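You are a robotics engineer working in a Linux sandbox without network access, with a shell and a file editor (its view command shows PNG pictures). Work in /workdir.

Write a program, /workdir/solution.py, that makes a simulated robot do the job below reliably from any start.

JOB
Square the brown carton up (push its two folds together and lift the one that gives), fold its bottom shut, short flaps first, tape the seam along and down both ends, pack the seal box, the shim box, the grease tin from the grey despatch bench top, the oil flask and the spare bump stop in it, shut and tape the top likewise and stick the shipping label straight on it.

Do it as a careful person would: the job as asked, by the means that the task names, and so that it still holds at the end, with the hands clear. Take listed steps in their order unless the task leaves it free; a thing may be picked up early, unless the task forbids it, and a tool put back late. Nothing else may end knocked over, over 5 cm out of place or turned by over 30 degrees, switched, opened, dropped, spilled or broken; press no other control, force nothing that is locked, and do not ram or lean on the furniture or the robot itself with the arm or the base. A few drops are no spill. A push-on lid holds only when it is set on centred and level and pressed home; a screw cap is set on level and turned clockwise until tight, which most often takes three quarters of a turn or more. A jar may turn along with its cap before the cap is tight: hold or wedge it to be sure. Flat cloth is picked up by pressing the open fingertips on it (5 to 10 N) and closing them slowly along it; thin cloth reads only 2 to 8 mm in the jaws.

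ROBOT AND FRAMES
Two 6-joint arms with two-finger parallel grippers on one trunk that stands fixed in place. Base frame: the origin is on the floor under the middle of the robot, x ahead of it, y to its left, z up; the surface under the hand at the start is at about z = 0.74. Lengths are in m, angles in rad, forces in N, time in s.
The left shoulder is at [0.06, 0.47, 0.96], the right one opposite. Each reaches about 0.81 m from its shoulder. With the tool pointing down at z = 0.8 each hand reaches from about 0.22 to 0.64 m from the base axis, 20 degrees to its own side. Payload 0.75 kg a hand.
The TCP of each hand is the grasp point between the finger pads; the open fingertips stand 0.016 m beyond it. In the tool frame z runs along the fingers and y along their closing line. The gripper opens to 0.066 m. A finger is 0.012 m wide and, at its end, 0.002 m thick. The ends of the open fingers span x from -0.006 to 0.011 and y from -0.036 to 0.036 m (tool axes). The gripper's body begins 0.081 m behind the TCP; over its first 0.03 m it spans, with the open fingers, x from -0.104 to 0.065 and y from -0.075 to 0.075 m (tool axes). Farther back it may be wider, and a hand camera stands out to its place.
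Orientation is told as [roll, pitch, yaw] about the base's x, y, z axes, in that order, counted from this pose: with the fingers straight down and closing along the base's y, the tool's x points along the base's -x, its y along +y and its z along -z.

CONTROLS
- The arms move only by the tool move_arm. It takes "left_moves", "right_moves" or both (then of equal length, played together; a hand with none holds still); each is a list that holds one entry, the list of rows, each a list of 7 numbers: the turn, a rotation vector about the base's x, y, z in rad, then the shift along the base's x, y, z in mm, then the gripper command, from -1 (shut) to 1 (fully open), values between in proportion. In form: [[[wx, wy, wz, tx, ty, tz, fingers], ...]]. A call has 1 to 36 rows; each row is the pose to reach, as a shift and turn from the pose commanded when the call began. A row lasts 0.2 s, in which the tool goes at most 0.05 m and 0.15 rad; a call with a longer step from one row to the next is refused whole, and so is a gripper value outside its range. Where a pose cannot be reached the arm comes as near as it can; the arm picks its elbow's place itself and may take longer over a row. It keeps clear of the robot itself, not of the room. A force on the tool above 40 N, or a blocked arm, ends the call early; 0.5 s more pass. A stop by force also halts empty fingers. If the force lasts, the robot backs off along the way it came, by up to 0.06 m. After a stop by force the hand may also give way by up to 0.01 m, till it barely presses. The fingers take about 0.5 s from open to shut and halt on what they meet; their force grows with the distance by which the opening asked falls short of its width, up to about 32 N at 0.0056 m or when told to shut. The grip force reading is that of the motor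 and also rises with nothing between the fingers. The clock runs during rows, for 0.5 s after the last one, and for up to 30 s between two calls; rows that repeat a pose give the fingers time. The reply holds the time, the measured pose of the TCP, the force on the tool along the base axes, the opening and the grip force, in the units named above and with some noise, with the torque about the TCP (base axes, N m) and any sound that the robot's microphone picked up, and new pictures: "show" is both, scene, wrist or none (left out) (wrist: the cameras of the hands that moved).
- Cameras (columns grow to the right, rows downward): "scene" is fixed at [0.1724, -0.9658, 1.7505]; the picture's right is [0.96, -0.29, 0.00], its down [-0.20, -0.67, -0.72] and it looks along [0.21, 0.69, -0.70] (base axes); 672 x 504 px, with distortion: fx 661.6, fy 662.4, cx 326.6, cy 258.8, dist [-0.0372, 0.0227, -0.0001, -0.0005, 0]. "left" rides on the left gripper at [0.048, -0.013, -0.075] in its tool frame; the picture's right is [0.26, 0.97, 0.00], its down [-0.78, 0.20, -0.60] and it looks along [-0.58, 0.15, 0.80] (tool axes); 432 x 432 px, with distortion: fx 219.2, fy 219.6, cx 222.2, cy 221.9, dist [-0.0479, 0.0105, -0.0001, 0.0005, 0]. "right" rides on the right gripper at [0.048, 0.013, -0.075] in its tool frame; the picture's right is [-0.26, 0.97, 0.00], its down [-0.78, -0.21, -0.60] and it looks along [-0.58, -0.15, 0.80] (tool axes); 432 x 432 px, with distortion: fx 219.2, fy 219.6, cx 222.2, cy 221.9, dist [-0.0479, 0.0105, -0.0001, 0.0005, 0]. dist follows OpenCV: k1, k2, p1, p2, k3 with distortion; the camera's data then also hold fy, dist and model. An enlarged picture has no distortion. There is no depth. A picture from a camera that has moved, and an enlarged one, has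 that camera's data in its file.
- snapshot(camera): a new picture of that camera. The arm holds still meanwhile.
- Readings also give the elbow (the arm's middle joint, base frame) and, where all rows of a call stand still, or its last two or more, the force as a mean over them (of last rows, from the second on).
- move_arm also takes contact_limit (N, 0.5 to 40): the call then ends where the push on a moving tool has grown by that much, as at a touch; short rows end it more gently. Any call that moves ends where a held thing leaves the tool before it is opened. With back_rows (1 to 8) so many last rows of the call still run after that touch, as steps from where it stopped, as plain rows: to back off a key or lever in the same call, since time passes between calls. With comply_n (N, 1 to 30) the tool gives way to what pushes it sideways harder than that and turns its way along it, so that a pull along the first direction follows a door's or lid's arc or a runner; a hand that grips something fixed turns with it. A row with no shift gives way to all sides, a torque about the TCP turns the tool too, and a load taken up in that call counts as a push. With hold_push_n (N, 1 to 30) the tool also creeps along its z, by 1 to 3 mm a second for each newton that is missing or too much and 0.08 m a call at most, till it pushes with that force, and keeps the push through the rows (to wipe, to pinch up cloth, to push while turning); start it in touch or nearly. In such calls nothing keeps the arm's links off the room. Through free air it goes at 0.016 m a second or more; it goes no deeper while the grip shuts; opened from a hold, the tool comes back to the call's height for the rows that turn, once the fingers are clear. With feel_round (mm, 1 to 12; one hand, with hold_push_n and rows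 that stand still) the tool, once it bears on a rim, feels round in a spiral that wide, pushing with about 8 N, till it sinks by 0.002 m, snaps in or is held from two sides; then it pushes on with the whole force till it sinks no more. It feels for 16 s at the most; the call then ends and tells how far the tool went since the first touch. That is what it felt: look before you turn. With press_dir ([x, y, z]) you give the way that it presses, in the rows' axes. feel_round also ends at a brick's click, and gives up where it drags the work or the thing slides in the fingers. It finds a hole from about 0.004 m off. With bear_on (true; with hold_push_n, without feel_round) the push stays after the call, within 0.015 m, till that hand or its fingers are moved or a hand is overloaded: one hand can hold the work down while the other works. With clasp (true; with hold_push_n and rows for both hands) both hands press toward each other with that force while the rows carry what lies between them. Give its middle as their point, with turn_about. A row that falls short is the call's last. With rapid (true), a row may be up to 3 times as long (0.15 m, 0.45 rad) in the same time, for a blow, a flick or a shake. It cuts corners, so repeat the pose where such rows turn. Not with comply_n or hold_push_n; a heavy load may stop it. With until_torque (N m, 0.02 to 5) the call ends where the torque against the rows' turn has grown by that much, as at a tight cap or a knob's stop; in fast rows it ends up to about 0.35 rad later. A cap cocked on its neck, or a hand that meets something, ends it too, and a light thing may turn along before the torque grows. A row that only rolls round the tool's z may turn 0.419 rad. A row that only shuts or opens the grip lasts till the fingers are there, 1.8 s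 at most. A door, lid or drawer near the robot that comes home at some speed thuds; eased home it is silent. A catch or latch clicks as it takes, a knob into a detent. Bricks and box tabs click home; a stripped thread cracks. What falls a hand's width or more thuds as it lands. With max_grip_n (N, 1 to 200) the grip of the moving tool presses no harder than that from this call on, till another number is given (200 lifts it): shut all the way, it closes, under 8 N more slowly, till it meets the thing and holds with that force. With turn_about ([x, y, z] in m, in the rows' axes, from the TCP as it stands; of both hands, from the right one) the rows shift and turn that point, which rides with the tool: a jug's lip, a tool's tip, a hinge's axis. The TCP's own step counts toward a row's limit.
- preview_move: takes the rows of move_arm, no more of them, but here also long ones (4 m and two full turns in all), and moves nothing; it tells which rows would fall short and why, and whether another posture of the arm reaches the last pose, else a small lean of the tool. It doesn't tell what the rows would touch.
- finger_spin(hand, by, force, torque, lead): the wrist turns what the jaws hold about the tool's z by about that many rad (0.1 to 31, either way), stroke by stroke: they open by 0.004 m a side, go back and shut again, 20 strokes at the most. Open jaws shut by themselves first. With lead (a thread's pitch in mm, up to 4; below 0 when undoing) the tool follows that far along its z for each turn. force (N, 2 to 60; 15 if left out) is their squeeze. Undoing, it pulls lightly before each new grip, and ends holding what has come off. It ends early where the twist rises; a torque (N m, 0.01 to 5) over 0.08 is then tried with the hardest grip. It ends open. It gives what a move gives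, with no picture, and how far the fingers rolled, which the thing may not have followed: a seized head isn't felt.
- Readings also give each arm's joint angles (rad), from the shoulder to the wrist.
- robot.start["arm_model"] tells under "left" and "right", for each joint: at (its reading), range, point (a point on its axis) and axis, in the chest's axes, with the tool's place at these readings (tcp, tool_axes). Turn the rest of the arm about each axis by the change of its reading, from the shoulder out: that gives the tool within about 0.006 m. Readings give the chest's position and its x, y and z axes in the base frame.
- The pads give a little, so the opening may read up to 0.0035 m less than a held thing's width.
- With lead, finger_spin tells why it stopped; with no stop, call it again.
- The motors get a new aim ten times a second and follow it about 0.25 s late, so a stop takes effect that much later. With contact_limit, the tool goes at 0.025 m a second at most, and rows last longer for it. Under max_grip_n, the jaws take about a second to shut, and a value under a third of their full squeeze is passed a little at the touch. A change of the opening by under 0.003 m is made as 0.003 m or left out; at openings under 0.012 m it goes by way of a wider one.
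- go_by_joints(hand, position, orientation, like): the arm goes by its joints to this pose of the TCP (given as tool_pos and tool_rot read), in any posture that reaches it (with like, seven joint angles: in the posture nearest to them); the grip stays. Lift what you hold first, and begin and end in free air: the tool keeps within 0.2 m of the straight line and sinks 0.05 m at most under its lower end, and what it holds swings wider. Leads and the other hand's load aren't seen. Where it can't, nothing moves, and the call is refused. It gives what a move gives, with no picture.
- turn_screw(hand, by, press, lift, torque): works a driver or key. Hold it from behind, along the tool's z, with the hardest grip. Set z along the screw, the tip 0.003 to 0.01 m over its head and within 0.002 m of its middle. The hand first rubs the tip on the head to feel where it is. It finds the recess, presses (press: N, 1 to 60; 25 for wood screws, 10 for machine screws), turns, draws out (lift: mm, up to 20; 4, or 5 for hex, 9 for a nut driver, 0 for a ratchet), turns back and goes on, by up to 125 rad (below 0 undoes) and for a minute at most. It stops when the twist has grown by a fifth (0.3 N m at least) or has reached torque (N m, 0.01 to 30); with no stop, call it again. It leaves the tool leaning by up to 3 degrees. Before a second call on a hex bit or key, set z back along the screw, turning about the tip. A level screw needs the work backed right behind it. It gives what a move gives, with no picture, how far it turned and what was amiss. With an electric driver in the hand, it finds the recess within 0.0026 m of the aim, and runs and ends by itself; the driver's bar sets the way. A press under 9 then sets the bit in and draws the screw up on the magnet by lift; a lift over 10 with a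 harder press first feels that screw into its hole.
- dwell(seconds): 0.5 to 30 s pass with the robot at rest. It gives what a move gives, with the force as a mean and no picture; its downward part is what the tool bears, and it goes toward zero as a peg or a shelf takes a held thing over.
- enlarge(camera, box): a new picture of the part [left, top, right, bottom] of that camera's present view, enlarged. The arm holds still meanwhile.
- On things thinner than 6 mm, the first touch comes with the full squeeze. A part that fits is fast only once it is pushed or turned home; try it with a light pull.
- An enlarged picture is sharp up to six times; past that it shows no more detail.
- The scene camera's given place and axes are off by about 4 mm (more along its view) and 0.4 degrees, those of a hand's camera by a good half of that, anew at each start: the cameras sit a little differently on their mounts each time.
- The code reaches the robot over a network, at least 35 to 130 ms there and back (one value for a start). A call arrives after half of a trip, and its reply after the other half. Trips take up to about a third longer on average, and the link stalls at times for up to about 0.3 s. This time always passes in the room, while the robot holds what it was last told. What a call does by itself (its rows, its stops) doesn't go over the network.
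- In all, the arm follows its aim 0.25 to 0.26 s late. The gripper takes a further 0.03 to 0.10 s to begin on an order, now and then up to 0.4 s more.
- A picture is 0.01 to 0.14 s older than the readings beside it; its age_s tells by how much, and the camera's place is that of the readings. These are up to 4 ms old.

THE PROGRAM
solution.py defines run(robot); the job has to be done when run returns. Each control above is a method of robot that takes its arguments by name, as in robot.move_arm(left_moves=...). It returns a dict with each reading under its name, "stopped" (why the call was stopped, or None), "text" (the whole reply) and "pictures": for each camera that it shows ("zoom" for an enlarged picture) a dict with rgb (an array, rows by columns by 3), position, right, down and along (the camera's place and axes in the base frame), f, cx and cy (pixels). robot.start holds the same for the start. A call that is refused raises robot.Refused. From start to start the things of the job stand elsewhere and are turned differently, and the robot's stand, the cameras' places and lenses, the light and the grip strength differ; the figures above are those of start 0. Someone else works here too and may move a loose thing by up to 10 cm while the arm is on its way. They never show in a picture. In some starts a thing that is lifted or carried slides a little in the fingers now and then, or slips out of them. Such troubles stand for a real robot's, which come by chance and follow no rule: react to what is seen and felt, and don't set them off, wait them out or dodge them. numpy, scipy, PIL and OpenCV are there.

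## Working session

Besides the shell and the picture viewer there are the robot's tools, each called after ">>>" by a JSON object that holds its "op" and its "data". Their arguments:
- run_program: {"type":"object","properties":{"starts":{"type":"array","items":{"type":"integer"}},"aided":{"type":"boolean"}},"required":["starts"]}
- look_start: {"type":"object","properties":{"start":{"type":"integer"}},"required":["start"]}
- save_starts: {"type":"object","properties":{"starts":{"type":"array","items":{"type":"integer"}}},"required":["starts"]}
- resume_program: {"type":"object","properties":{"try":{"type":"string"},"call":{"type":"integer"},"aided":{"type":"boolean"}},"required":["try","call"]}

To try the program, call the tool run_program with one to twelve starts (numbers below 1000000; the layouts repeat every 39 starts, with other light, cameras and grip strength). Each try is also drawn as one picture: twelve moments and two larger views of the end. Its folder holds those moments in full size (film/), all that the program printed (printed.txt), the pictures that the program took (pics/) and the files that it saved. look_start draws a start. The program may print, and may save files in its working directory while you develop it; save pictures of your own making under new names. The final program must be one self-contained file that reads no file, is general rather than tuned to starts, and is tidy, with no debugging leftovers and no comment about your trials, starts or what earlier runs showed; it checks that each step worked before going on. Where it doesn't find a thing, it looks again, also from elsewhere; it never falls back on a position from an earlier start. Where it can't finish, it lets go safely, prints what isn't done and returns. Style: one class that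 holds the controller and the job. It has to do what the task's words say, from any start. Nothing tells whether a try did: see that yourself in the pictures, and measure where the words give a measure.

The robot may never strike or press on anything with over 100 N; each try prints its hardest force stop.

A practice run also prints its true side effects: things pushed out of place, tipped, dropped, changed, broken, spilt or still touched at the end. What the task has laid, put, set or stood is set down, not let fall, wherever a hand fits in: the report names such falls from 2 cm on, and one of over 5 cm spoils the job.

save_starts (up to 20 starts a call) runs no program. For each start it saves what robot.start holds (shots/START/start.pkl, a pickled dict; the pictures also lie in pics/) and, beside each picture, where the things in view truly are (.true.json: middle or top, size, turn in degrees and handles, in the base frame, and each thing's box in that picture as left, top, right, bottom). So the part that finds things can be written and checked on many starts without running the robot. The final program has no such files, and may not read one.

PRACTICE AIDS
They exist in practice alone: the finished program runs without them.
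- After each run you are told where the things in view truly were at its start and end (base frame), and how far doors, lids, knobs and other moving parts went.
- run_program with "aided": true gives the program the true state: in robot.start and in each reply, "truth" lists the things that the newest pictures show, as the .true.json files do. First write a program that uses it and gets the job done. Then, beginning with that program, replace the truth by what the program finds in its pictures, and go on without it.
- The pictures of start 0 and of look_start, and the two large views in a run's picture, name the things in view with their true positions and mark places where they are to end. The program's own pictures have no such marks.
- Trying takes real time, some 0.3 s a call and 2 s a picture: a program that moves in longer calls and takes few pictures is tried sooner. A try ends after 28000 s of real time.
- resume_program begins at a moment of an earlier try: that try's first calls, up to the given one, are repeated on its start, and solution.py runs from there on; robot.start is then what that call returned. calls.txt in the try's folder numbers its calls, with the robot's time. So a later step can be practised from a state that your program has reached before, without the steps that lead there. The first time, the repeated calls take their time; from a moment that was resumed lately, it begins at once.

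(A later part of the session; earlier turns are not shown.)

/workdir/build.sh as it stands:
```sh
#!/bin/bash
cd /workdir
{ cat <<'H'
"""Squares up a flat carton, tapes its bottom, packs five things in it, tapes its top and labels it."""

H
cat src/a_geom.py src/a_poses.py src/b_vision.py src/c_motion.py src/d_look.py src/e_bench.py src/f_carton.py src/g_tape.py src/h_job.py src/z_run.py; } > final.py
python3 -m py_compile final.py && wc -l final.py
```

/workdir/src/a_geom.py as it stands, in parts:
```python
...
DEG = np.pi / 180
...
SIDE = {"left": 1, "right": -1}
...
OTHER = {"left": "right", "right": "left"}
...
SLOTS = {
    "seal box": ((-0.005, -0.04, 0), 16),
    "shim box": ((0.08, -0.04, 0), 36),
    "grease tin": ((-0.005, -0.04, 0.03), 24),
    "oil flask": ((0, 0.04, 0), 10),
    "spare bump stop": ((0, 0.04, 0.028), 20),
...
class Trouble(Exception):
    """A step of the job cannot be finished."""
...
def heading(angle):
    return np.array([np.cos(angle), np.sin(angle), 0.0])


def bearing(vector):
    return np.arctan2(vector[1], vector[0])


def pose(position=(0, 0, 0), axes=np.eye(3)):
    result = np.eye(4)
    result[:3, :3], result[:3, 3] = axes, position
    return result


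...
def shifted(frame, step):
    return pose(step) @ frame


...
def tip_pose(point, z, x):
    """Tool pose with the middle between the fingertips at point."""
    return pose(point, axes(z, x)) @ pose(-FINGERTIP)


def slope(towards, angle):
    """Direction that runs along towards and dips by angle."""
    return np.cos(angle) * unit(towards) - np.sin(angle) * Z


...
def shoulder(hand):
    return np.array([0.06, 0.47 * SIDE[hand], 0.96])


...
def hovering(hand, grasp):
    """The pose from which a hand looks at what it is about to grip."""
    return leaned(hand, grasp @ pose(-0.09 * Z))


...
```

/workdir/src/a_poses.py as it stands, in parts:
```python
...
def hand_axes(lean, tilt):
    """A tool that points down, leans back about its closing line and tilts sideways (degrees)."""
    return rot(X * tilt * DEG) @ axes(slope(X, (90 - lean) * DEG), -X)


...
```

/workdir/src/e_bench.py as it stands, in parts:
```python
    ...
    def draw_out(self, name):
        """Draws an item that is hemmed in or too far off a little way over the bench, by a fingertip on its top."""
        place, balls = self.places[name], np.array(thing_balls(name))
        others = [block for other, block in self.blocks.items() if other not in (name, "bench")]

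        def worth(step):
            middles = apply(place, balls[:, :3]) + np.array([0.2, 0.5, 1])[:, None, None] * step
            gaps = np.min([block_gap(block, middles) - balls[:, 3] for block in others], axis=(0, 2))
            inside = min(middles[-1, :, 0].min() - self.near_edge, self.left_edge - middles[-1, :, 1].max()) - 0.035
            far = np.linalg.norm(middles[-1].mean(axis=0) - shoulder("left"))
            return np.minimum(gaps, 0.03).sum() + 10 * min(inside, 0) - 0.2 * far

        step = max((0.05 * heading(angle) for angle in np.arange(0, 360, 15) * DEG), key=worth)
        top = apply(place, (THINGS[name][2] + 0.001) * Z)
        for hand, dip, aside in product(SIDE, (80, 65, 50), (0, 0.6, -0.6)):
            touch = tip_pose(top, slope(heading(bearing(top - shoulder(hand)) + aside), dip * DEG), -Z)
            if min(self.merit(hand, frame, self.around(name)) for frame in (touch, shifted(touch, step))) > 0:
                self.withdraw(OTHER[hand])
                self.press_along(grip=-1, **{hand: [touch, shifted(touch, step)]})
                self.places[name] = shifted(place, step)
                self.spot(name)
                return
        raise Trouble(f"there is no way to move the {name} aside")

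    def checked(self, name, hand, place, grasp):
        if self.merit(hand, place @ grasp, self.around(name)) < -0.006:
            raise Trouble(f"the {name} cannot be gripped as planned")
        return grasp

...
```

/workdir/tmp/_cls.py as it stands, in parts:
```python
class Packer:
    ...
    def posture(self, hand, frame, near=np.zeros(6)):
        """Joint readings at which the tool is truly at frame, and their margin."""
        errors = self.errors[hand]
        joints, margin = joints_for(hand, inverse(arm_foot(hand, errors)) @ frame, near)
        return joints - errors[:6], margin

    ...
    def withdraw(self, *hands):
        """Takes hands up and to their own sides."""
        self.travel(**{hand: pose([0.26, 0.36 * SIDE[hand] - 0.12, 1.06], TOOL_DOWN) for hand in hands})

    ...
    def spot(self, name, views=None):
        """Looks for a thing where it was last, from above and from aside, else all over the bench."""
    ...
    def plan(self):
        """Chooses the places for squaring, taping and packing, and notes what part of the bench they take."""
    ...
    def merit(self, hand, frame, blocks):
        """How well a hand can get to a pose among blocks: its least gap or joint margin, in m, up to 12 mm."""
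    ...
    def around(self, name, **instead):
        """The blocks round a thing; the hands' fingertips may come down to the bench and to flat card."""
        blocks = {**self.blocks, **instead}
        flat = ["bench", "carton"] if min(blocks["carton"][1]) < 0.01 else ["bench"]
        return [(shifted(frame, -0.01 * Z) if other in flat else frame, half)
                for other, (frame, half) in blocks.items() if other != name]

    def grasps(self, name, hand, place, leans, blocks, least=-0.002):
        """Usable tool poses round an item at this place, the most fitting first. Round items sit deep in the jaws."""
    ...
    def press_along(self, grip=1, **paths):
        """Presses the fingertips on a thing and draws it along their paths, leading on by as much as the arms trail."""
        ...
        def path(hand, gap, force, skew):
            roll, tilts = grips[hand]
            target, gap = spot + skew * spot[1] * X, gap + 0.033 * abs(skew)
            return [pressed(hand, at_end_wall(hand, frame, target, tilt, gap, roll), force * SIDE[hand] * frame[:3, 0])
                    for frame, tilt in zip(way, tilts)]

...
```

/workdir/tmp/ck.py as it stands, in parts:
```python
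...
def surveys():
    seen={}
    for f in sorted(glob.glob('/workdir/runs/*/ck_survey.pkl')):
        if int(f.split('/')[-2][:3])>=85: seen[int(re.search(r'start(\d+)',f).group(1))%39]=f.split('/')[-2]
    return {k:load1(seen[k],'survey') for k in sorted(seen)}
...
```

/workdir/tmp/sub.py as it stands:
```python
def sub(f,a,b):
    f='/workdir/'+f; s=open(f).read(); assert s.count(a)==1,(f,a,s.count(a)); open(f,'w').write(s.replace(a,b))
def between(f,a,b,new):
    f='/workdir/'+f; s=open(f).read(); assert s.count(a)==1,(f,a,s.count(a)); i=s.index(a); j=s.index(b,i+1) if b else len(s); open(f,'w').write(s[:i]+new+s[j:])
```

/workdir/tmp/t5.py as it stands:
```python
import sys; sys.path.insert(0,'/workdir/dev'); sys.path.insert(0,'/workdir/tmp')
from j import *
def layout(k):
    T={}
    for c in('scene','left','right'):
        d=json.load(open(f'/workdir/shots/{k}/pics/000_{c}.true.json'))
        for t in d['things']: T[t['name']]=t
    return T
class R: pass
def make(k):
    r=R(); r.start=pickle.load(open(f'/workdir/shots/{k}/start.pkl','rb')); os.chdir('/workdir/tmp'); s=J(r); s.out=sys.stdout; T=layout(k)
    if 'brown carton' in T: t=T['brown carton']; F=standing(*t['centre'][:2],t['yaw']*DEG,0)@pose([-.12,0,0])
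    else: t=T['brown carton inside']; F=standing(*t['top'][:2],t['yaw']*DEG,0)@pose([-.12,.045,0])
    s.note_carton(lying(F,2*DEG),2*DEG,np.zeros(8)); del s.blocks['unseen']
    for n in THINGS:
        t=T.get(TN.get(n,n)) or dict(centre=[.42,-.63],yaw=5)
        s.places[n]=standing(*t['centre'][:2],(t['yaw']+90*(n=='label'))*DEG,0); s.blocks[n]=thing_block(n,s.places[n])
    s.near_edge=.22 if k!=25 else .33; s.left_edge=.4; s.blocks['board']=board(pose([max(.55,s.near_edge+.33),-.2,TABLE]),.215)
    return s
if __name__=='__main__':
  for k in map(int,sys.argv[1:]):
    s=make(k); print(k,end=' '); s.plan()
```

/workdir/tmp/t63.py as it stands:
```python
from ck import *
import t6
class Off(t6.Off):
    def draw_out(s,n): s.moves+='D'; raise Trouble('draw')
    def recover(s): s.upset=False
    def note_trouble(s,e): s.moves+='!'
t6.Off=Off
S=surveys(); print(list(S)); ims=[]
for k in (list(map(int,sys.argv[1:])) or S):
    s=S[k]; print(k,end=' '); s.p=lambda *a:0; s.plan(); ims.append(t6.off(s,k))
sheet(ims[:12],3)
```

```bash
cd /workdir; cat src/a_geom.py
```

```text
from contextlib import suppress
from functools import partial
from itertools import cycle, islice, product

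import cv2
import numpy as np
from scipy.ndimage import map_coordinates
from scipy.spatial.transform import Rotation

X, Y, Z = np.eye(3)
DEG = np.pi / 180
CUBE = np.array(list(np.ndindex(2, 2, 2))) * 2.0 - 1
TABLE = 0.74
SIDE = {"left": 1, "right": -1}
CAMERAS = ("left", "right", "scene")
FIXTURES = ("label", "tape gun", "board", "stand")
OTHER = {"left": "right", "right": "left"}
RAMP = 0.006 * np.arange(15)
JOINT_LOW = np.array([-3.05, -1.815, 0.035, -3.05, 0.2, -3.05])
JOINT_HIGH = np.array([3.05, 1.22, 3.106, 3.05, 2.199, 3.05])
STIFFNESS = np.array([50, 250, 260, 75, 250, 8.6])
TOOL_DOWN = np.diag([-1.0, 1.0, -1.0])
FINGERTIP = np.array([0.0025, 0.0, 0.016])
FINGER_EDGES = np.array([[0.0104, 0.0412, 0.004], [0.0086, 0.0332, 0.016],
                         [-0.0017, 0.0332, 0.016], [-0.0038, 0.0332, 0.004]])
FINGER_HULL = np.array([*product((-0.004, 0.011), (-0.002, 0.005), [0.018]),
                        *product((-0.027, 0.027), (-0.002, 0.03), [-0.042]),
                        *product((-0.027, 0.027), (0, 0.03), [-0.068])])
FINGER_BALLS = [(0.001, 0.011, 0.005), (0.004, -0.004, 0.01), (0.007, -0.024, 0.016), (0.011, -0.048, 0.022)]

# Carton: inner length and width, card thickness, and for the long and the short sides the
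# crease's distance from the walls' middle and the flap's length.
LENGTH, WIDTH, CARD = 0.24, 0.17, 0.0035
CREASE, FLAP, SLOT = (0.051, 0.047), (0.085, 0.086), 0.004
ON_FLAPS, ON_END = CREASE[0] + FLAP[0], CREASE[0] + CARD
OPEN, SHUT = np.zeros(4), np.full(4, np.pi / 2)
LABEL_Y = 0.038

# Spots inside the carton that the hands clasp it in line with, to stand it up and to turn it over.
STANDING_SPOT, TURNING_SPOT = np.array([0, 0.028, 0.02]), np.array([0, 0, -0.02])

# Each item's place in the carton, clear of the short flaps' sweep, and the hand's lean (degrees) that lets it in.
SLOTS = {
    "seal box": ((-0.005, -0.04, 0), 16),
    "shim box": ((0.08, -0.04, 0), 36),
    "grease tin": ((-0.005, -0.04, 0.03), 24),
    "oil flask": ((0, 0.04, 0), 10),
    "spare bump stop": ((0, 0.04, 0.028), 20),
}

# The tape gun in its own frame (x along the handle, z along the roll's axle): its roller, and balls that cover it.
ROLLER, GUN_LEAN = np.array([0.1415, -0.05, 0.029]), 53
AT_END, AT_TOP = LENGTH / 2 + CARD + 0.012, ON_END + 0.012
GUN_BALLS = np.array([[0.036, 0.01, 0.029, 0.056], [*ROLLER, 0.028],
                      [0.1, -0.03, 0.029, 0.03], [-0.14, -0.0165, 0.029, 0.02]])

# Ranges of hue and saturation, and the least brightness against the bench.
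COLOURS = {
    "card": ((24, 42), (0.2, 0.52), 0.15),
    "tape": ((20, 35.5), (0.53, 0.84), 0.3),
    "orange": ((13, 28.5), (0.47, 2), 0.3),
    "red": ((-14, 11), (0.22, 2), 0.4),
    "green": ((120, 165), (0.17, 2), 0.25),
    "blue": ((208, 236), (0.2, 2), 0.6),
    "grey": ((-99, 399), (-1, 0.14), 0.66),
}

# Patterns of things seen from above. A part is a colour map, a weight, a shape and the holes in that shape;
# a shape is a disc (x, y, radius) or a rectangle (x, y, half length, half width).
BLANK = [("card", 1, (0, 0, 0.205, 0.136)), ("card", -0.7, (0, 0, 0.245, 0.176), (0, 0, 0.205, 0.136))]
BOARD = [("light", 4, (0.006, 0, 0.006, 0.21)), ("light", -3, (-0.006, 0, 0.006, 0.21)),
         ("grey", 2, (-0.006, 0, 0.006, 0.21)), ("light", 1, (0.04, 0, 0.04, 0.21))]


def striped_box(colour, length, width):
    box, stripe = (0, 0, length, width), (0, 0.74 * width, length, 0.26 * width)
    white = (0, -0.26 * width, length, 0.74 * width)
    around = (0, -0.26 * width - 0.004, length + 0.006, 0.74 * width + 0.002)
    return [(colour, 1, stripe), (colour, -1, (0, 0.74 * width, length + 0.008, 0.26 * width + 0.008), stripe),
            ("light", 0.7, white), ("light", -0.7, around, box), (colour, -1, around)]


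# Things on the bench: half length, half width, height and pattern.
THINGS = {
    "seal box": (0.0375, 0.025, 0.032, striped_box("blue", 0.0375, 0.025)),
    "shim box": (0.0275, 0.02, 0.022, striped_box("red", 0.0275, 0.02)),
    "grease tin": (0.0255, 0.0255, 0.026, [
        ("green", 1.4, (0, 0, 0.0255), (0, 0, 0.019)),
        ("green", -0.6, (0, 0, 0.011)),
        ("green", -0.7, (0, 0, 0.031), (0, 0, 0.0255))]),
    "oil flask": (0.047, 0.022, 0.03, [
        ("blue", 1, (-0.011, 0, 0.036, 0.022), (-0.011, 0, 0.029, 0.015)),
        ("blue", -0.5, (-0.011, 0, 0.028, 0.014)),
        ("dark", 0.3, (0.04, 0, 0.006, 0.009)),
        ("blue", -0.5, (-0.011, 0, 0.042, 0.028), (-0.011, 0, 0.036, 0.022))]),
    "spare bump stop": (0.022, 0.022, 0.04, [
        ("orange", 1, (0, 0, 0.019), (0, 0, 0.007)), ("orange", -0.6, (0, 0, 0.03), (0, 0, 0.022)),
        ("light", -0.1, (0, 0, 0.006)), ("light", 0.1, (0, 0, 0.018), (0, 0, 0.007)),
        ("dark", 0.3, (0, 0, 0.006)), ("dark", -0.3, (0, 0, 0.018), (0, 0, 0.007))]),
    "label": (0.057, 0.038, 0.075, [
        ("light", 1.3, (0, 0, 0.057, 0.038), (0, 0, 0.05, 0.031)),
        ("light", -1.3, (0, 0, 0.064, 0.045), (0, 0, 0.057, 0.038)),
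        ("dark", 0.4, (0.025, 0, 0.056, 0.058), (0, 0, 0.06, 0.04))]),
    "tape gun": (0.1535, 0.0625, 0.05, [
        ("red", 0.5, (0.036, 0.01, 0.037)),
        ("red", -0.4, (0.036, 0.01, 0.05), (0.036, 0.01, 0.038)),
        ("red", 0.7, (-0.089, -0.0165, 0.064, 0.0105)),
        ("red", -0.7, (-0.093, -0.0165, 0.068, 0.018), (-0.089, -0.0165, 0.064, 0.0105))]),
}


class Trouble(Exception):
    """A step of the job cannot be finished."""


# ---------------------------------------------------------------- geometry


def rot(vector):
    return cv2.Rodrigues(np.asarray(vector, float))[0]


def rotvec(matrix):
    return Rotation.from_matrix(matrix[:3, :3]).as_rotvec()


def unit(vector):
    return np.asarray(vector, float) / np.linalg.norm(vector)


def wrap(angle, period=2 * np.pi):
    return (angle + period / 2) % period - period / 2


def heading(angle):
    return np.array([np.cos(angle), np.sin(angle), 0.0])


def bearing(vector):
    return np.arctan2(vector[1], vector[0])


def pose(position=(0, 0, 0), axes=np.eye(3)):
    result = np.eye(4)
    result[:3, :3], result[:3, 3] = axes, position
    return result


def inverse(frame):
    return pose(-frame[:3, :3].T @ frame[:3, 3], frame[:3, :3].T)


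def apply(frame, points):
    return np.asarray(points, float) @ frame[:3, :3].T + frame[:3, 3]


def shifted(frame, step):
    return pose(step) @ frame


def turned(frame, vector, about):
    return pose(about - rot(vector) @ about, rot(vector)) @ frame


def nudged(frame, change):
    """The frame shifted by change[:3] and turned in its place by change[3:]."""
    return pose(frame[:3, 3] + change[:3], rot(change[3:]) @ frame[:3, :3])


def difference(start, end):
    return np.r_[end[:3, 3] - start[:3, 3], rotvec(end[:3, :3] @ start[:3, :3].T)]


def blend(start, end, share):
    return nudged(start, difference(start, end) * share)


def axes(z, x):
    """Axes with z as given and x as near as can be to the given one."""
    z = unit(z)
    x = unit(x - z * np.dot(x, z))
    return np.c_[x, np.cross(z, x), z]


def tip_pose(point, z, x):
    """Tool pose with the middle between the fingertips at point."""
    return pose(point, axes(z, x)) @ pose(-FINGERTIP)


def slope(towards, angle):
    """Direction that runs along towards and dips by angle."""
    return np.cos(angle) * unit(towards) - np.sin(angle) * Z


# ---------------------------------------------------------------- arms


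def shoulder(hand):
    return np.array([0.06, 0.47 * SIDE[hand], 0.96])


def chain(hand, joints):
    """Tool pose, elbow and wrist for the six joint angles."""
    turn = -SIDE[hand] * Z
    upper = rot(turn * joints[0]) @ rot(Y * joints[1])
    fore = upper @ rot(Y * joints[2])
    tool = fore @ rot(turn * joints[3]) @ rot(Y * joints[4]) @ rot(turn * joints[5])
    elbow = shoulder(hand) + upper @ [0.06, 0, 0.3]
    wrist = elbow + 0.3 * fore[:, 2]
    return pose(wrist + 0.2 * tool[:, 2], tool), elbow, wrist


def forward(hand, joints):
    return chain(hand, joints)[0]


def lag(hand, joints, way):
    """How far the soft joints trail their command, by weight and by friction, when turning that way."""

    def height(angles):
        tool, elbow, wrist = chain(hand, angles)
        return 0.3 * elbow[2] + 0.3 * wrist[2] + 0.4 * tool[2, 3]

    weight = np.array([height(joints + step) - height(joints) for step in 1e-4 * np.eye(6)]) / 1e-4
    friction = np.abs(weight) * [0, 0.029, 0.022, 0.02, 0, 0] + [0.0022, 0.0028, 0.003, 0.002, 0.004, 0.002]
    return weight * [0, 0.052, 0.037, 0.1, 0.04, 0] + way * friction


def joints_for(hand, frame, near=np.zeros(6)):
    """Joint angles for a tool pose that follow on from near, and their margin (below 0: out of reach).

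    The wrist is always bent the same way, so that it never has to pass through straight.
    """
    sign = -SIDE[hand]
    wrist = frame[:3, 3] - 0.2 * frame[:3, 2] - shoulder(hand)
    upper, crook, reach = np.hypot(0.06, 0.3), np.arctan2(0.06, 0.3), np.linalg.norm(wrist)
    bend = np.arccos(np.clip((reach**2 - upper**2 - 0.09) / (0.6 * upper), -1, 1))
    lean = np.arctan2(np.hypot(*wrist[:2]), wrist[2]) - np.arctan2(0.3 * np.sin(bend), upper + 0.3 * np.cos(bend))
    rest = (rot(Z * bearing(wrist)) @ rot(Y * (lean + bend))).T @ frame[:3, :3]
    joints = np.array([sign * bearing(wrist), lean - crook, bend + crook, sign * bearing(rest[:, 2]),
                       np.arccos(np.clip(rest[2, 2], -1, 1)), sign * bearing(rest[2] * [-1, 1, 0])])
    joints[[3, 5]] = near[[3, 5]] + wrap(joints[[3, 5]] - near[[3, 5]])
    return joints, min((joints - JOINT_LOW).min(), (JOINT_HIGH - joints).min(), 10 * (0.603 - reach))


def pressed(hand, frame, force, point=FINGERTIP):
    """The pose to aim at so that the soft arm, held up at frame, pushes with this force at a point of the tool."""
    joints = joints_for(hand, frame)[0]
    levers = [apply(forward(hand, joints + step), point) - apply(frame, point) for step in 1e-4 * np.eye(6)]
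    return forward(hand, joints + np.array(levers) @ force / 1e-4 / STIFFNESS)


def leaned(hand, frame):
    """The pose, leaned about its TCP as far as the arm's length asks, or to keep the wrist bent."""
    for _ in range(45):
        joints, home = joints_for(hand, frame)[0], shoulder(hand) - frame[:3, 3]
        if np.linalg.norm(apply(frame, -0.2 * Z) - shoulder(hand)) > 0.585 or joints[1] > 1.17:
            axis = np.cross(home, frame[:3, 2])
        elif joints[4] < 0.3:
            axis = np.cross(home, Z)
        else:
            break
        frame = nudged(frame, np.r_[0, 0, 0, 2 * DEG * unit(axis)])
    return frame


def hovering(hand, grasp):
    """The pose from which a hand looks at what it is about to grip."""
    return leaned(hand, grasp @ pose(-0.09 * Z))


def room(hand, frames):
    """The arm's least margin on a way through these poses."""
    joints, least = joints_for(hand, frames[0])
    for start, end in zip(frames, frames[1:]):
        for share in (0.25, 0.5, 0.75, 1):
            joints, margin = joints_for(hand, blend(start, end, share), joints)
            least = min(least, margin)
    return least


def easiest(hand, way, choices):
    """The first of the choices for which the arm has room on way(choice), else the one with the most room."""
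    return max(choices, key=lambda choice: min(room(hand, way(choice)), 0.25))


def arm_balls(hand, joints, opening=0.066, load=()):
    """Middles and radii of balls that cover the fingers, what they hold, the hand and the forearm."""
    tool, elbow, wrist = chain(hand, joints)
    balls = [*load, [0.052, 0, -0.08, 0.022], [-0.095, 0, -0.113, 0.028], [-0.055, 0, -0.113, 0.028],
             [-0.012, 0, -0.115, 0.034], [0, 0, -0.17, 0.034], [0, 0, -0.21, 0.042]]
    for y in (-1, 1):
        balls += [[0.0025, y * (opening / 2 + out), z, radius] for out, z, radius in FINGER_BALLS]
        balls += [[0, y * 0.062, -0.082, 0.02], [0, y * 0.025, -0.082, 0.02]]
    balls = np.array(balls)
    return np.r_[apply(tool, balls[:, :3]), np.linspace(wrist, elbow, 7)[1:]], np.r_[balls[:, 3], [0.045] * 6]


def block_gap(block, points):
    """Distances of points from a block (its frame and half sizes), below 0 inside it."""
    beyond = np.abs(apply(inverse(block[0]), points)) - block[1]
    return np.linalg.norm(np.maximum(beyond, 0), axis=-1) + np.minimum(beyond.max(axis=-1), 0)


def board(foot, half_width):
    """The block behind the face of the leaflet's board, which leans back from its foot."""
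    return foot @ pose(axes=rot(Y * 36 * DEG)) @ pose([0.15, 0, 0.165]), [0.15, half_width, 0.165]


# ---------------------------------------------------------------- carton


def carton_panels(frame, corner=np.pi / 2, flaps=np.zeros(8)):
    """Middles, axes and half sizes of the four walls, the four upper and the four lower flaps.

    The frame lies in the middle of the walls, x along the long ones and z along the creases between
    them. Each group runs -y, +x, +y, -x. Corner is the angle between the walls, 0 when flat.
    """
    across = np.array([np.cos(corner), np.sin(corner), 0.0])
    middles, turns, halves = np.zeros((12, 3)), np.zeros((12, 3, 3)), np.zeros((12, 3))
    for i in range(4):
        sign, short = (1 if i < 2 else -1), i % 2
        along, size = (sign * across, WIDTH) if short else (sign * X, LENGTH)
        foot = sign * X * LENGTH / 2 if short else -sign * across * WIDTH / 2
        out = np.array([along[1], -along[0], 0.0])
        middles[i], turns[i], halves[i] = foot + out * CARD / 2, [along, Z, out], [size / 2, CREASE[short], CARD / 2]
        for k, up in ((4 + i, Z), (8 + i, -Z)):
            cos, sin = np.cos(flaps[k - 4]), np.sin(flaps[k - 4])
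            run, face = cos * up - sin * out, cos * out + sin * up
            middles[k] = foot + up * CREASE[short] + run * FLAP[short] / 2 + face * CARD / 2
            turns[k], halves[k] = [along, run, face], [size / 2 - SLOT, FLAP[short] / 2, CARD / 2]
    return apply(frame, middles), turns @ frame[:3, :3].T, halves


def lying(fold, corner):
    """The carton's frame when it lies on a long wall whose left fold is at this frame on the bench."""
    return fold @ pose([(LENGTH + WIDTH * np.cos(corner)) / 2, 0, CARD + WIDTH / 2 * np.sin(corner)], np.c_[X, Z, -Y])


def standing(x, y, turn, height):
    return pose([x, y, TABLE + height], rot(Z * turn))


def at_height(place, height):
    return shifted(place, (TABLE + height - place[2, 3]) * Z)


def corners(boxes):
    middles, turns, halves = boxes
    return middles[:, None] + (CUBE * halves[:, None]) @ turns


def grounded(frame, corner, flaps):
    """The carton's frame, raised or lowered until the carton rests on the bench."""
    return shifted(frame, (TABLE - corners(carton_panels(frame, corner, flaps))[..., 2].min()) * Z)


def carton_block(frame, corner, flaps):
    points = corners(carton_panels(np.eye(4), corner, flaps)).reshape(-1, 3)
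    return frame @ pose((points.max(axis=0) + points.min(axis=0)) / 2), np.ptp(points, axis=0) / 2


def carton_points(frame, corner=np.pi / 2, flaps=np.zeros(8)):
    """Points spread over all the carton's panels."""
    middles, turns, halves = carton_panels(frame, corner, flaps)
    spots = np.array([[x, y, 0] for x in np.linspace(-1, 1, 11) for y in np.linspace(-1, 1, 4)])
    return (middles[:, None] + (spots * halves[:, None]) @ turns).reshape(-1, 3)


def thing_block(name, place):
    """The block that a thing takes up, mirrored into the bench; the label's block is that of its feeder."""
    length, width, height, _ = THINGS[name]
    if name == "label":
        return place @ pose(0.0135 * X), np.array([0.072, 0.062, height])
    return place, np.array([length, width, height])


def tape_boxes(gun):
    """Middles, axes and half sizes of boxes that make up the gun's roll and the tape that runs to its roller."""
    frames = [gun @ pose([0.036, 0.01, 0.029], rot(Z * angle)) for angle in np.arange(6) * np.pi / 6]
    frames = np.array(frames + [gun @ pose([0.106, -0.011, 0.029], rot(-Z * 62 * DEG)), gun @ pose(ROLLER)])
    halves = [[0.0516, 0.0138, 0.024]] * 6 + [[0.052, 0.001, 0.024], [0.011, 0.011, 0.024]]
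    return frames[:, :3, 3], frames[:, :3, :3].transpose(0, 2, 1), np.array(halves)


def thing_balls(name):
    """Balls that cover a thing, in its own frame."""
    length, width, height, _ = THINGS[name]
    return GUN_BALLS if name == "tape gun" else [[x * (length - width), 0, height / 2, 1.3 * width] for x in (-1, 1)]


def beyond(aim, reached, wanted):
    """An aim on the bench, corrected by a limited part of what was missed."""
    return slid(aim, np.clip(0.8 * difference(reached, wanted)[[0, 1, 5]], [-0.02, -0.02, -0.12], [0.02, 0.02, 0.12]))


def slid(frame, change):
    """The frame shifted over the bench by change[:2] and turned about the upright by change[2]."""
    return nudged(frame, np.r_[change[:2], 0, 0, 0, change[2]])
```

```bash
cd /workdir; cat src/c_motion.py; cat tmp/t6.py; cat tmp/ck.py
```

```text
class Packer:
    """Moves the two arms, looks through the cameras and does the job."""

    def __init__(self, robot):
        self.robot = robot
        self.state = dict(robot.start)
        self.errors = {camera: np.zeros(18) for camera in CAMERAS}
        self.way = {hand: np.zeros(6) for hand in SIDE}
        self.grip = {hand: 1.0 for hand in SIDE}
        self.goal = {hand: self.tool(hand) for hand in SIDE}
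        self.aim, self.command, self.places, self.held = {}, {}, {}, {}
        self.misses, self.fold_pushes = [], cycle((16, 19, 14, 22))
        self.upset = self.barred = self.jammed = False
        self.blocks = {"bench": (pose([0.7, 0, 0.37]), [0.48, 2, 0.37]),
                       "stand": (pose([-0.2, 0, 0.415]), [0.383, 0.61, 0.415]),
                       "board": board(pose([0.53, -0.15, TABLE]), 0.45),
                       "unseen": (pose([0.45, -0.2, TABLE]), [0.3, 0.7, 0.085])}
        for hand in SIDE:
            self.blocks[hand + " shoulder"] = pose(shoulder(hand) - 0.04 * Z), [0.055, 0.055, 0.09]
            self.blocks[hand + " foot"] = pose(shoulder(hand) - 0.13 * Z), [0.104, 0.062, 0.055]
        self.rest_free(SIDE)
        self.mount = {hand: inverse(self.reading(hand)) @ camera_pose(robot.start["pictures"][hand]) for hand in SIDE}
        self.grey = {camera: np.float32([140, 145, 155]) for camera in CAMERAS}

    # ------------------------------------------------------------ readings

    def call(self, name, **arguments):
        try:
            reply = getattr(self.robot, name)(**arguments)
        except self.robot.Refused as refusal:
            self.rest_free(SIDE)
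            raise Trouble(f"a call was refused ({refusal})") from refusal
        self.state.update(reply)
        return reply

    def reading(self, hand):
        turn = Rotation.from_euler("xyz", self.state[hand + "_tool_rot"]).as_matrix()
        return pose(self.state[hand + "_tool_pos"], turn @ TOOL_DOWN)

    def joints(self, hand):
        return joints_for(hand, self.reading(hand))[0]

    def tool(self, hand):
        """Where the tool truly is."""
        return true_pose(hand, self.errors[hand], self.joints(hand))

    def posture(self, hand, frame, near=np.zeros(6)):
        """Joint readings at which the tool is truly at frame, and their margin."""
        errors = self.errors[hand]
        joints, margin = joints_for(hand, inverse(arm_foot(hand, errors)) @ frame, near)
        return joints - errors[:6], margin

    def solve(self, hand, frame, near):
        joints, margin = self.posture(hand, frame, near)
        if margin < -0.1:
            raise Trouble(f"the {hand} arm cannot reach {frame[:3, 3].round(2)}")
        return joints

    # ------------------------------------------------------------ moving

    def rest_free(self, hands):
        """These hands touch nothing, so their readings tell where their commands lie."""
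        for hand in hands:
            self.aim[hand] = self.joints(hand)
            self.command[hand] = forward(hand, self.aim[hand] + lag(hand, self.aim[hand], self.way[hand]))

    def play(self, rows, grip, **options):
        """Sends the arms through rows of joint angles."""
        self.grip.update(grip or {})
        for first in range(0, len(next(iter(rows.values()))), 36):
            moves = {}
            for hand in rows:
                start, steps = self.command[hand], []
                for joints in rows[hand][first:first + 36]:
                    self.way[hand] = np.clip(self.way[hand] + (joints - self.aim[hand]) / 0.002, -1, 1)
                    step = difference(self.command[hand], forward(hand, joints + lag(hand, joints, self.way[hand])))
                    step /= max(1, np.linalg.norm(step[:3]) / 0.049, np.linalg.norm(step[3:]) / 0.148)
                    self.aim[hand], self.command[hand] = joints, nudged(self.command[hand], step)
                    step = difference(start, self.command[hand])
                    steps.append(np.r_[step[3:], 1000 * step[:3], self.grip[hand]].tolist())
                moves[hand + "_moves"] = [steps]
            reply = self.call("move_arm", **moves, **options)
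            if reply["stopped"]:
                for hand in SIDE:
                    self.aim[hand], self.command[hand] = self.joints(hand), self.reading(hand)
                    self.goal[hand] = self.tool(hand)
                raise Trouble(f"a move was stopped ({reply['stopped']})")
            self.rest_free([hand for hand in rows if f"{hand} hand out of reach" in reply["text"]])

    def move(self, speed=0.15, spin=0.6, grip=None, rest=1, free=(), options=None, **paths):
        """Takes each named hand along straight lines through its pose or poses, both in step.

        The hands in free touch nothing at the end.
        """
        paths = {hand: list(np.reshape(path, (-1, 4, 4))) for hand, path in paths.items()}
        legs = max([1] + [len(path) for path in paths.values()])
        for hand in grip or {}:
            paths.setdefault(hand, [self.goal[hand]] * legs)
        times, routes, rows = np.full(legs, 1e-3), {}, {}
        for hand, path in paths.items():
            routes[hand] = [true_pose(hand, self.errors[hand], self.aim[hand])] + path
            steps = np.array([difference(a, b) for a, b in zip(routes[hand], path)])
            times = np.max([times, np.linalg.norm(steps[:, :3], axis=1) / speed,
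                            np.linalg.norm(steps[:, 3:], axis=1) / spin], axis=0)
        clock = np.linspace(0, times.sum(), int(times.sum() / 0.2) + 2)[1:]
        marks = np.r_[np.interp(clock, np.r_[0, np.cumsum(times)], np.arange(legs + 1)), [legs] * rest]
        for hand, route in routes.items():
            joints, rows[hand] = self.aim[hand], []
            for mark in marks:
                leg = min(int(mark), legs - 1)
                joints = self.solve(hand, blend(route[leg], route[leg + 1], mark - leg), joints)
                rows[hand].append(joints)
        self.goal.update({hand: path[-1] for hand, path in paths.items()})
        self.play(rows, grip, **(options or {}))
        self.rest_free(free)

    def swing(self, grip=None, **targets):
        """Takes each named hand through free air by its joints to its pose."""
        ends, count = {}, 1
        self.goal.update(targets)
        for hand, frame in targets.items():
            start, end = self.aim[hand], self.solve(hand, frame, np.zeros(6))
            way = [forward(hand, joints) for joints in np.linspace(start, end, 11)]
            steps = np.array([difference(a, b) for a, b in zip(way, way[1:])])
            count = max(count, 10 * np.linalg.norm(steps[:, :3], axis=1).max() / 0.045,
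                        10 * np.linalg.norm(steps[:, 3:], axis=1).max() / 0.14, np.abs(end - start).max() / 0.2)
            ends[hand] = start, end
        rows = {hand: [*np.linspace(start, end, int(count) + 2)[1:], end] for hand, (start, end) in ends.items()}
        self.play(rows, grip)
        self.rest_free(targets)

    def balls(self, hand, joints):
        """Middles and radii of balls that cover an arm and what it holds."""
        load = []
        if hand in self.held:
            name, frame = self.held[hand]
            load = [[*apply(frame, ball[:3]), ball[3]] for ball in thing_balls(name)]
        middles, radii = arm_balls(hand, joints + self.errors[hand][:6], 0.033 * (self.grip[hand] + 1), load)
        return apply(arm_foot(hand, self.errors[hand]), middles), radii

    def clearance(self, hand, joints, other):
        """The gap between an arm and anything known on the bench or the other arm, at these joint angles of both."""
        middles, radii = self.balls(hand, joints)
        others, sizes = self.balls(OTHER[hand], other)
        gaps = np.linalg.norm(middles[:, None] - others, axis=2).T - sizes[:, None] - 0.02
        return (np.vstack([gaps] + [block_gap(block, middles) for block in self.blocks.values()]) - radii).min()

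    def travel(self, grip=None, margin=0.025, **targets):
        """Takes each named hand straight up, over whatever lies between, and straight down to its pose."""
        starts, ends = {}, {}
        last = {**self.aim, **{hand: self.solve(hand, target, np.zeros(6)) for hand, target in targets.items()}}
        ways = {hand: np.linspace(self.aim[hand], last[hand], 15) for hand in SIDE}
        for hand, target in targets.items():
            best = None
            for up, down in sorted(np.ndindex(6, 6), key=sum):
                start = leaned(hand, shifted(self.goal[hand], 0.05 * up * Z)) if up else self.goal[hand]
                end = leaned(hand, shifted(target, 0.05 * down * Z)) if down else target
                if min(room(hand, [start]) if up else 0, room(hand, [end, target])) < -0.05:
                    continue
                way = np.linspace(self.solve(hand, start, self.aim[hand]), self.solve(hand, end, np.zeros(6)), 15)
                gaps = np.array([self.clearance(hand, *both) for both in zip(way, ways[OTHER[hand]])])
                short = (np.minimum(margin, np.minimum(gaps[0] + RAMP, gaps[-1] + RAMP[::-1])) - gaps).max()
                lack = max(short, 0) + np.maximum(0.01 - gaps[[0, -1]], 0).sum() / 2
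                if best is None or lack < best[0] - 0.001:
                    best = lack, short, start, end, way
                if lack == 0:
                    break
            if best is None or best[1] > margin:
                raise Trouble(f"the {hand} hand has no free way to {target[:3, 3].round(2)}")
            starts[hand], ends[hand], ways[hand] = best[2:]
        if any(starts[hand] is not self.goal[hand] for hand in targets):
            self.move(free=targets, speed=0.2, rest=0, **starts)
        self.swing(grip, **ends)
        if any(ends[hand] is not targets[hand] for hand in targets):
            self.move(free=targets, **targets)

    def offset(self, hand):
        """Where the tool is, counted from its goal."""
        return (self.tool(hand) - self.goal[hand])[:3, 3]

    def settle(self, *hands):
        """Brings hands that touch nothing exactly to their goals."""
        for _ in range(2):
            off = [hand for hand in hands if np.linalg.norm(self.offset(hand)) > 0.002]
            if off:
                self.move(free=off, **{hand: self.goal[hand] for hand in off})

    def back_off(self, hand, distance):
        return leaned(hand, self.goal[hand] @ pose(-distance * Z))

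    def raised(self, hand, height):
        return leaned(hand, shifted(self.goal[hand], height * Z))

    def back_and_up(self, hand, distance, height):
        return [self.back_off(hand, distance), leaned(hand, shifted(self.back_off(hand, distance), height * Z))]

    def span(self):
        """The distance between the two hands' fingertips."""
        return np.linalg.norm(apply(self.tool("left"), FINGERTIP) - apply(self.tool("right"), FINGERTIP))

    def opening(self, hand):
        return self.state[hand + "_opening"]
from t5 import *
S=420
uv=lambda P:np.round(np.c_[(.5-np.asarray(P)[:,1])*S,(.8-np.asarray(P)[:,0])*S]).astype(np.int32)
def draw(s,title,old=None):
    im=np.full((int(.68*S),int(1.3*S),3),60,np.uint8); cv2.fillConvexPoly(im,uv([[s.near_edge,s.left_edge],[.8,s.left_edge],[.8,-.8],[s.near_edge,-.8]]),(130,130,130))
    for m,r in zip(*s.taken): cv2.circle(im,uv([m])[0].tolist(),max(1,int(r*S)),(200,170,90),-1)
    def blk(b,c,th=1): cv2.polylines(im,[cv2.convexHull(uv(apply(b[0],CUBE*b[1])))],True,c,th)
    for n in('label','tape gun','board','stand','carton'): blk(s.blocks[n],(0,0,0))
    for n in SLOTS:
        if old: blk(thing_block(n,old[n]),(255,0,255)); cv2.line(im,*uv([old[n][:2,3],s.places[n][:2,3]]).tolist(),(255,0,255))
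        blk(s.blocks[n],(0,255,0) if s.ready(n,s.places[n]) else (255,0,0),2)
    cv2.putText(im,title,(5,20),0,.7,(255,255,0),2); return im
class Off(J):
    def spot(s,n): return s.places[n]
    def withdraw(s,*a): pass
    def take_item(s,n,h,choose): s.held[h]=n,inverse(choose(s.places[n])); s.moves+=h[0]
    def set_down(s,h,P): n=s.held.pop(h)[0]; s.places[n]=P; s.blocks[n]=thing_block(n,P)
    def recover(s,e): s.moves+='!'
def off(s,k):
    s.__class__=Off; s.moves=''; old=dict(s.places); t=time.time()
    try: s.clear_bench()
    except Trouble as e: print('  TROUBLE',e)
    print('  ',s.moves,[n for n in SLOTS if not s.ready(n,s.places[n])],f'{time.time()-t:.0f}s'); return draw(s,str(k),old)
if __name__=='__main__':
    ims=[]
    for k in map(int,sys.argv[1:]):
        s=make(k); print(k,end=' '); s.plan(); ims.append(off(s,k))
    sheet(ims,3)
from t5 import *
def load(run,name):
    r=R(); r.start=pickle.load(open('/workdir/shots/2/start.pkl','rb')); os.chdir('/workdir/tmp'); s=J(r,resume=(run,name)); s.out=sys.stdout
    s.state=pickle.load(open(glob.glob(f'/workdir/runs/{run}*/ck_{name}.pkl')[0],'rb'))['state']; return s
def load1(run,name):
    f=glob.glob(f'/workdir/runs/{run}/ck_{name}.pkl')[0]; r=R(); r.start=pickle.load(open('/workdir/shots/2/start.pkl','rb')); s=J.__new__(J); s.robot=r; s.views=[]; s.out=sys.stdout
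    s.__dict__.update(pickle.load(open(f,'rb'))); feet(s); return s
import re
def surveys():
    seen={}
    for f in sorted(glob.glob('/workdir/runs/*/ck_survey.pkl')):
        if int(f.split('/')[-2][:3])>=85: seen[int(re.search(r'start(\d+)',f).group(1))%39]=f.split('/')[-2]
    return {k:load1(seen[k],'survey') for k in sorted(seen)}
def limits(s,work,place,top=3):
    got=[]; 
    g=sweep.__globals__; old=g['sweep']
    def sw(poses,points):
        for i,(h,f) in enumerate(poses):
            q,m=joints_for(h,f); mid,r=arm_balls(h,q); got.append((m/7,f'{i}{h[0]}:joint{np.argmin(np.r_[q-JOINT_LOW,JOINT_HIGH-q])%6+1}'))
            for n in ("label","tape gun","board","stand"): got.append(((block_gap(s.blocks[n],mid)-r).min(),f'{i}{h[0]}:{n}'))
        pts=np.reshape(points,(-1,3))
        for n in ("label","tape gun","board","stand"): got.append((block_gap(s.blocks[n],pts).min(),f'carton:{n}'))
        return old(poses,points)
    g['sweep']=sw; work(place); g['sweep']=old
    return ' '.join(f'{n} {v*1e3:.0f}' for v,n in sorted(got)[:top] if v<.02)
```

```bash
cd /workdir/tmp; cat > t70.py <<'E'
from ck import *
S=surveys(); s=S[21]; s.p=lambda *a:0; s.plan()
name='shim box'; place=s.places[name]; print(place[:3,3], bearing(place[:,0])/DEG)
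for k,b in s.blocks.items(): print(k, b[0][:3,3].round(3), np.round(b[1],3), round(bearing(b[0][:,0])/DEG))
bl={o:b for o,b in zip([o for o in s.blocks if o!=name], s.around(name))}
length,width,height,_=THINGS[name]; depth=.003; middle=np.array([0,0,height/2+depth/3])
for hand in SIDE:
  for lean,tilt,turn in product((-20,0,10,25,36,40,50),(0,12,-12,24,-24),(0,np.pi)):
    grasp = pose(middle, rot(Z * turn) @ hand_axes(lean, tilt)) @ pose(depth * Z - FINGERTIP); f=place@grasp
    j,m=s.posture(hand,f)
    if m<0.0: continue
    way=[f@pose(-b*Z) for b in (0,.02,.04,.065)]+[hovering(hand,f)]
    g=[min((s.gap(hand,[w],[b]),o) for o,b in bl.items()) for w in way]
    if g[0][0]>-0.012: print(hand,lean,tilt,round(turn,1),f'{m:.2f}',' '.join(f'{v*1e3:.0f}{o[:5]}' for v,o in g), f'{s.merit(hand,f,list(bl.values()))*1e3:.0f}')
E
python3 t70.py; sed -n 1,60p ../src/a_poses.py | grep -n -A8 "def hand_axes"; grep -n -A8 "def hand_axes" ../src/*.py
```

```text
[0.565 0.08  0.74 ] 92.0
bench [0.7  0.   0.37] [0.48 2.   0.37] 0
stand [-0.2    0.     0.415] [0.383 0.61  0.415] 0
board [ 0.854 -0.176  0.785] [0.15  0.215 0.165] -1
left shoulder [0.06 0.47 0.92] [0.055 0.055 0.09 ] 0
left foot [0.06 0.47 0.83] [0.104 0.062 0.055] 0
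right shoulder [ 0.06 -0.47  0.92] [0.055 0.055 0.09 ] 0
right foot [ 0.06 -0.47  0.83] [0.104 0.062 0.055] 0
carton [ 0.371 -0.15   0.746] [0.205 0.006 0.136] -90
seal box [0.254 0.234 0.74 ] [0.038 0.025 0.032] -87
shim box [0.565 0.08  0.74 ] [0.028 0.02  0.022] 92
grease tin [0.329 0.132 0.74 ] [0.026 0.026 0.026] 0
oil flask [0.339 0.241 0.74 ] [0.047 0.022 0.03 ] -92
spare bump stop [0.433 0.262 0.74 ] [0.022 0.022 0.04 ] 0
label [0.537 0.195 0.74 ] [0.072 0.062 0.075] 0
tape gun [ 0.402 -0.5    0.74 ] [0.154 0.062 0.05 ] 11
left -20 0 0 0.11 -6label 5label 11label 18label 26label -6
left -20 -12 0 0.26 -8label 5label 7label 14label 22label -8
left 0 12 3.1 0.03 6label 26label 39label 46label 53label -1000
left 0 -12 0 0.05 12bench 31bench 39label 46label 53label 0
left 0 24 3.1 0.19 0label 19label 35label 41label 49label 0
left 0 -24 0 0.20 5bench 23bench 35label 41label 49label 5
left 10 12 3.1 0.18 -4label 15label 23label 30label 38label -4
left 10 24 3.1 0.28 -9label 9label 18label 24label 31label -9
left 10 -24 0 0.05 5bench 23bench 33carto 52carto 66label -1000
../src/a_poses.py:142:def hand_axes(lean, tilt):
../src/a_poses.py-143-    """A tool that points down, leans back about its closing line and tilts sideways (degrees)."""
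../src/a_poses.py-144-    return rot(X * tilt * DEG) @ axes(slope(X, (90 - lean) * DEG), -X)
../src/a_poses.py-145-
../src/a_poses.py-146-
../src/a_poses.py-147-def into_slot(carton, name, held=None):
../src/a_poses.py-148-    """The way of the tool down to an item's place in the carton, for an item held at that frame of the tool.
../src/a_poses.py-149-
../src/a_poses.py-150-    The hand is tilted and weaves, so that its fingers and the two ends of its rail pass the flaps' edges in turn.
```

```bash
cd /workdir/tmp; python3 t63.py 21; grep -v "label None" ../runs/123_start21/log.txt | cut -c1-200 | tail -40; cat > t71.py <<'E'
from ck import *
S=surveys(); s=S[21]; s.p=lambda *a:0; s.plan()
name='shim box'; place=s.places[name]
leans = {"left": [SLOTS[name][1], 10, 25, 40, 50, -20], "right": [45, 30, 15, 0]}
for hand in SIDE: print(hand,len(s.grasps(name,hand,place,leans[hand],s.around(name))), len(s.grasps(name,hand,place,[0,5,-10],s.around(name))))
E
python3 t71.py
```

```text
[0, 1, 2, 3, 4, 5, 6, 7, 8, 9, 10, 11, 12, 13, 14, 15, 16, 17, 18, 19, 20, 21, 22, 23, 25, 27, 28, 29, 30, 37]
21    llD!D!D!D! ['shim box'] 3s
[291 510] text heard: rip
[294 524] text heard: rip, rip, rip, rip, rip
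[295 525]   roll [-0.1    0.066 35.    -1.    -6.5  ] -> [-109.   -0.   60.] o0.0220
[296 526]   roll [-0.115  0.066 35.    -1.    -6.   ] -> [-123.    0.   60.] o0.0220
[297 527]   roll [-0.12   0.066 35.    -1.    -6.   ] -> [-137.   -1.   51.] o0.0220
[298 529]   roll [-0.134  0.044 35.     3.     0.   ] -> [-133.    3.   43.] o0.0220
[299 531] text heard: rip
[299 531]   roll [-0.133  0.028 35.     5.     0.   ] -> [-127.    3.   29.] o0.0224
[300 532] text heard: rip
[300 532]   roll [-0.133  0.015 35.     5.     0.   ] -> [-127.    3.   17.] o0.0224
[301 535] text heard: snap
[301 535]   roll [-0.133  0.015 56.     3.5    0.   ] -> [-127.    3.   13.] o0.0227
[302 540]   roll [-0.07   0.125 66.     0.     0.   ] -> [-73.   2. 124.] o0.0220
[317 574] locate [ 0.358 -0.093] -36 err [-0.  0.  0. -0.] moved [-0.  1. -0.] th 88/88 [90 90 90 90] [90 95 90 91  0  0  0  0]
[317 574]   share 0.90
[324 582] tape [1. 1. 1.]
[325 583] CK bottom 325 real 223
[337 603] locate [ 0.356 -0.063] -77 err [-0. -1.  0. -0.] moved [  6. -13.   6.] th 88/88 [90 90 90 90] [90 95 90 91  0  0  0  0]
[337 603]   share 0.94
[354 641] locate [ 0.343 -0.048] -87 err [ 1. -1.  2.  0.] moved [-2.  2. -4.] th 93/92 [0 1 0 1] [ 1  0 -1  0 90 91 90 90]
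[354 641]   share 0.92
[356 646] CK turn 356 real 71
[359 649] find seal box [0.254 0.233] -87 err [-1. -2.] 0 
[362 652] find seal box [0.255 0.235] -87 err [-0. -0.] 0 
[365 654] find seal box [0.254 0.234] -87 err [-1. -1.] 0 
[369 661] find seal box [0.253 0.234] -86 err [-1. -0.] 1 
[378 676] DROP seal 15 t12 e5
[384 684] locate [ 0.345 -0.047] -87 err [ 1. -1.  2. -0.] moved [ 2.  1. -1.] th 93/92 [0 3 0 2] [ 1  0 -1  0 90 91 90 90]
[384 684]   share 0.89
[385 685] CK seal 385 real 38
[388 690] find shim box [0.565 0.079] 92 err [-0. -1.] -1 
[391 692] find shim box [0.565 0.079] 92 err [-0. -1.] -1 
[391 692] RECOVER there is no way to move the shim box aside ['attempt', 'pack', 'park', 'draw_out']
[391 692] L [0.54  0.132 0.925] e[-4.  0. -7.] F[12 -7  1] o0.0658 R [ 0.258 -0.481  1.059] e[-2. -1. -1.] F[1 0 0] o0.0655
[399 702] locate [ 0.345 -0.048] -87 err [ 1. -1.  2.  0.] moved [-0. -1.  0.] th 93/92 [ 0  1 -1  2] [ 1  0 -1  0 90 91 90 90]
[399 702]   share 0.92
[402 707] find shim box [0.564 0.079] 92 err [-1. -1.] -1 
[405 710] find shim box [0.565 0.079] 92 err [-0. -1.] -1 
[405 710] RECOVER there is no way to move the shim box aside ['attempt', 'pack', 'park', 'draw_out']
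[405 710] L [0.543 0.129 0.932] e[ 1. -2.  1.] F[-12   7  -2] o0.0658 R [ 0.255 -0.197  1.036] e[ 0. -2. -1.] F[-1 -2  1] o0.0655
left 0 3
right 0 0
```

```bash
cd /workdir; python3 - <<'E'
import sys; sys.path.insert(0,'tmp')
from sub import *
sub('src/e_bench.py','''"left": [SLOTS[name][1], 10, 25, 40, 50, -20], "right": [45, 30, 15, 0]}''','''"left": [SLOTS[name][1], 10, 25, 40, 50, 0, -10, -20], "right": [45, 30, 15, 0, -10]}''')
between('src/e_bench.py','''        for hand, dip, aside in product(SIDE, (80, 65, 50), (0, 0.6, -0.6)):''','''    def checked(''','''        touches = [(hand, tip_pose(top, slope(heading(bearing(top - shoulder(hand)) + aside), dip * DEG), -Z))
                   for hand, dip, aside in product(SIDE, (80, 65, 50), (0, 0.6, -0.6, 1.2, -1.2))]
        merits = [min(0.004, *(self.merit(hand, frame, self.around(name)) for frame in (touch, shifted(touch, step))))
                  for hand, touch in touches]
        if max(merits) < -0.008:
            raise Trouble(f"there is no way to move the {name} aside")
        hand, touch = touches[np.argmax(merits)]
        self.withdraw(OTHER[hand])
        self.press_along(grip=-1, **{hand: [touch, shifted(touch, step)]})
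        self.places[name] = shifted(place, step)
        self.spot(name)

''')
E
sed -n '/def draw_out/,/def clear_bench/p' src/e_bench.py; ./build.sh; cat mk.sh; cd tmp; time python3 t63.py 2>&1 | tail -40
```

```text
    def draw_out(self, name):
        """Draws an item that is hemmed in or too far off a little way over the bench, by a fingertip on its top."""
        place, balls = self.places[name], np.array(thing_balls(name))
        others = [block for other, block in self.blocks.items() if other not in (name, "bench")]

        def worth(step):
            middles = apply(place, balls[:, :3]) + np.array([0.2, 0.5, 1])[:, None, None] * step
            gaps = np.min([block_gap(block, middles) - balls[:, 3] for block in others], axis=(0, 2))
            inside = min(middles[-1, :, 0].min() - self.near_edge, self.left_edge - middles[-1, :, 1].max()) - 0.035
            far = np.linalg.norm(middles[-1].mean(axis=0) - shoulder("left"))
            return np.minimum(gaps, 0.03).sum() + 10 * min(inside, 0) - 0.2 * far

        step = max((0.05 * heading(angle) for angle in np.arange(0, 360, 15) * DEG), key=worth)
        top = apply(place, (THINGS[name][2] + 0.001) * Z)
        touches = [(hand, tip_pose(top, slope(heading(bearing(top - shoulder(hand)) + aside), dip * DEG), -Z))
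                   for hand, dip, aside in product(SIDE, (80, 65, 50), (0, 0.6, -0.6, 1.2, -1.2))]
        merits = [min(0.004, *(self.merit(hand, frame, self.around(name)) for frame in (touch, shifted(touch, step))))
                  for hand, touch in touches]
        if max(merits) < -0.008:
            raise Trouble(f"there is no way to move the {name} aside")
        hand, touch = touches[np.argmax(merits)]
        self.withdraw(OTHER[hand])
        self.press_along(grip=-1, **{hand: [touch, shifted(touch, step)]})
        self.places[name] = shifted(place, step)
        self.spot(name)

    def checked(self, name, hand, place, grasp):
        if self.merit(hand, place @ grasp, self.around(name)) < -0.006:
            raise Trouble(f"the {name} cannot be gripped as planned")
        return grasp

    def clear_bench(self):
2238 final.py
#!/bin/bash
printf "import sys\nsys.dont_write_bytecode=True\nsys.path.insert(0,'/workdir/dev')\nfrom $1 import run\n" > /workdir/solution.py
[0, 1, 2, 3, 4, 5, 6, 7, 8, 9, 10, 11, 12, 13, 14, 15, 16, 17, 18, 19, 20, 21, 22, 23, 25, 27, 28, 29, 30, 37]
0    llll [] 3s
1    llll [] 3s
2    llll [] 3s
3    llllrl [] 5s
4    lllll [] 3s
5    lllll [] 3s
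6    lllll [] 3s
7    lllll [] 3s
8    lllll [] 3s
9    lllll [] 3s
10   TROUBLE the seal box is still in the way
   D!D!llrD!D!lD!D!D!D! ['seal box', 'oil flask'] 4s
11    lll [] 3s
12    ll [] 3s
13    llll [] 3s
14    llll [] 2s
15    llll [] 3s
16    llllrl [] 4s
17    llll [] 3s
18    lllrl [] 4s
19    lllll [] 3s
20    llllrl [] 6s
21    lll [] 3s
22    lllll [] 3s
23    lllll [] 3s
25    llll [] 2s
27    lll [] 3s
28    llll [] 2s
29    llll [] 3s
30    lD!lllD!D!D! ['oil flask'] 4s
37    llll [] 3s
real	3m1.179s
user	2m53.715s
sys	0m6.080s
```

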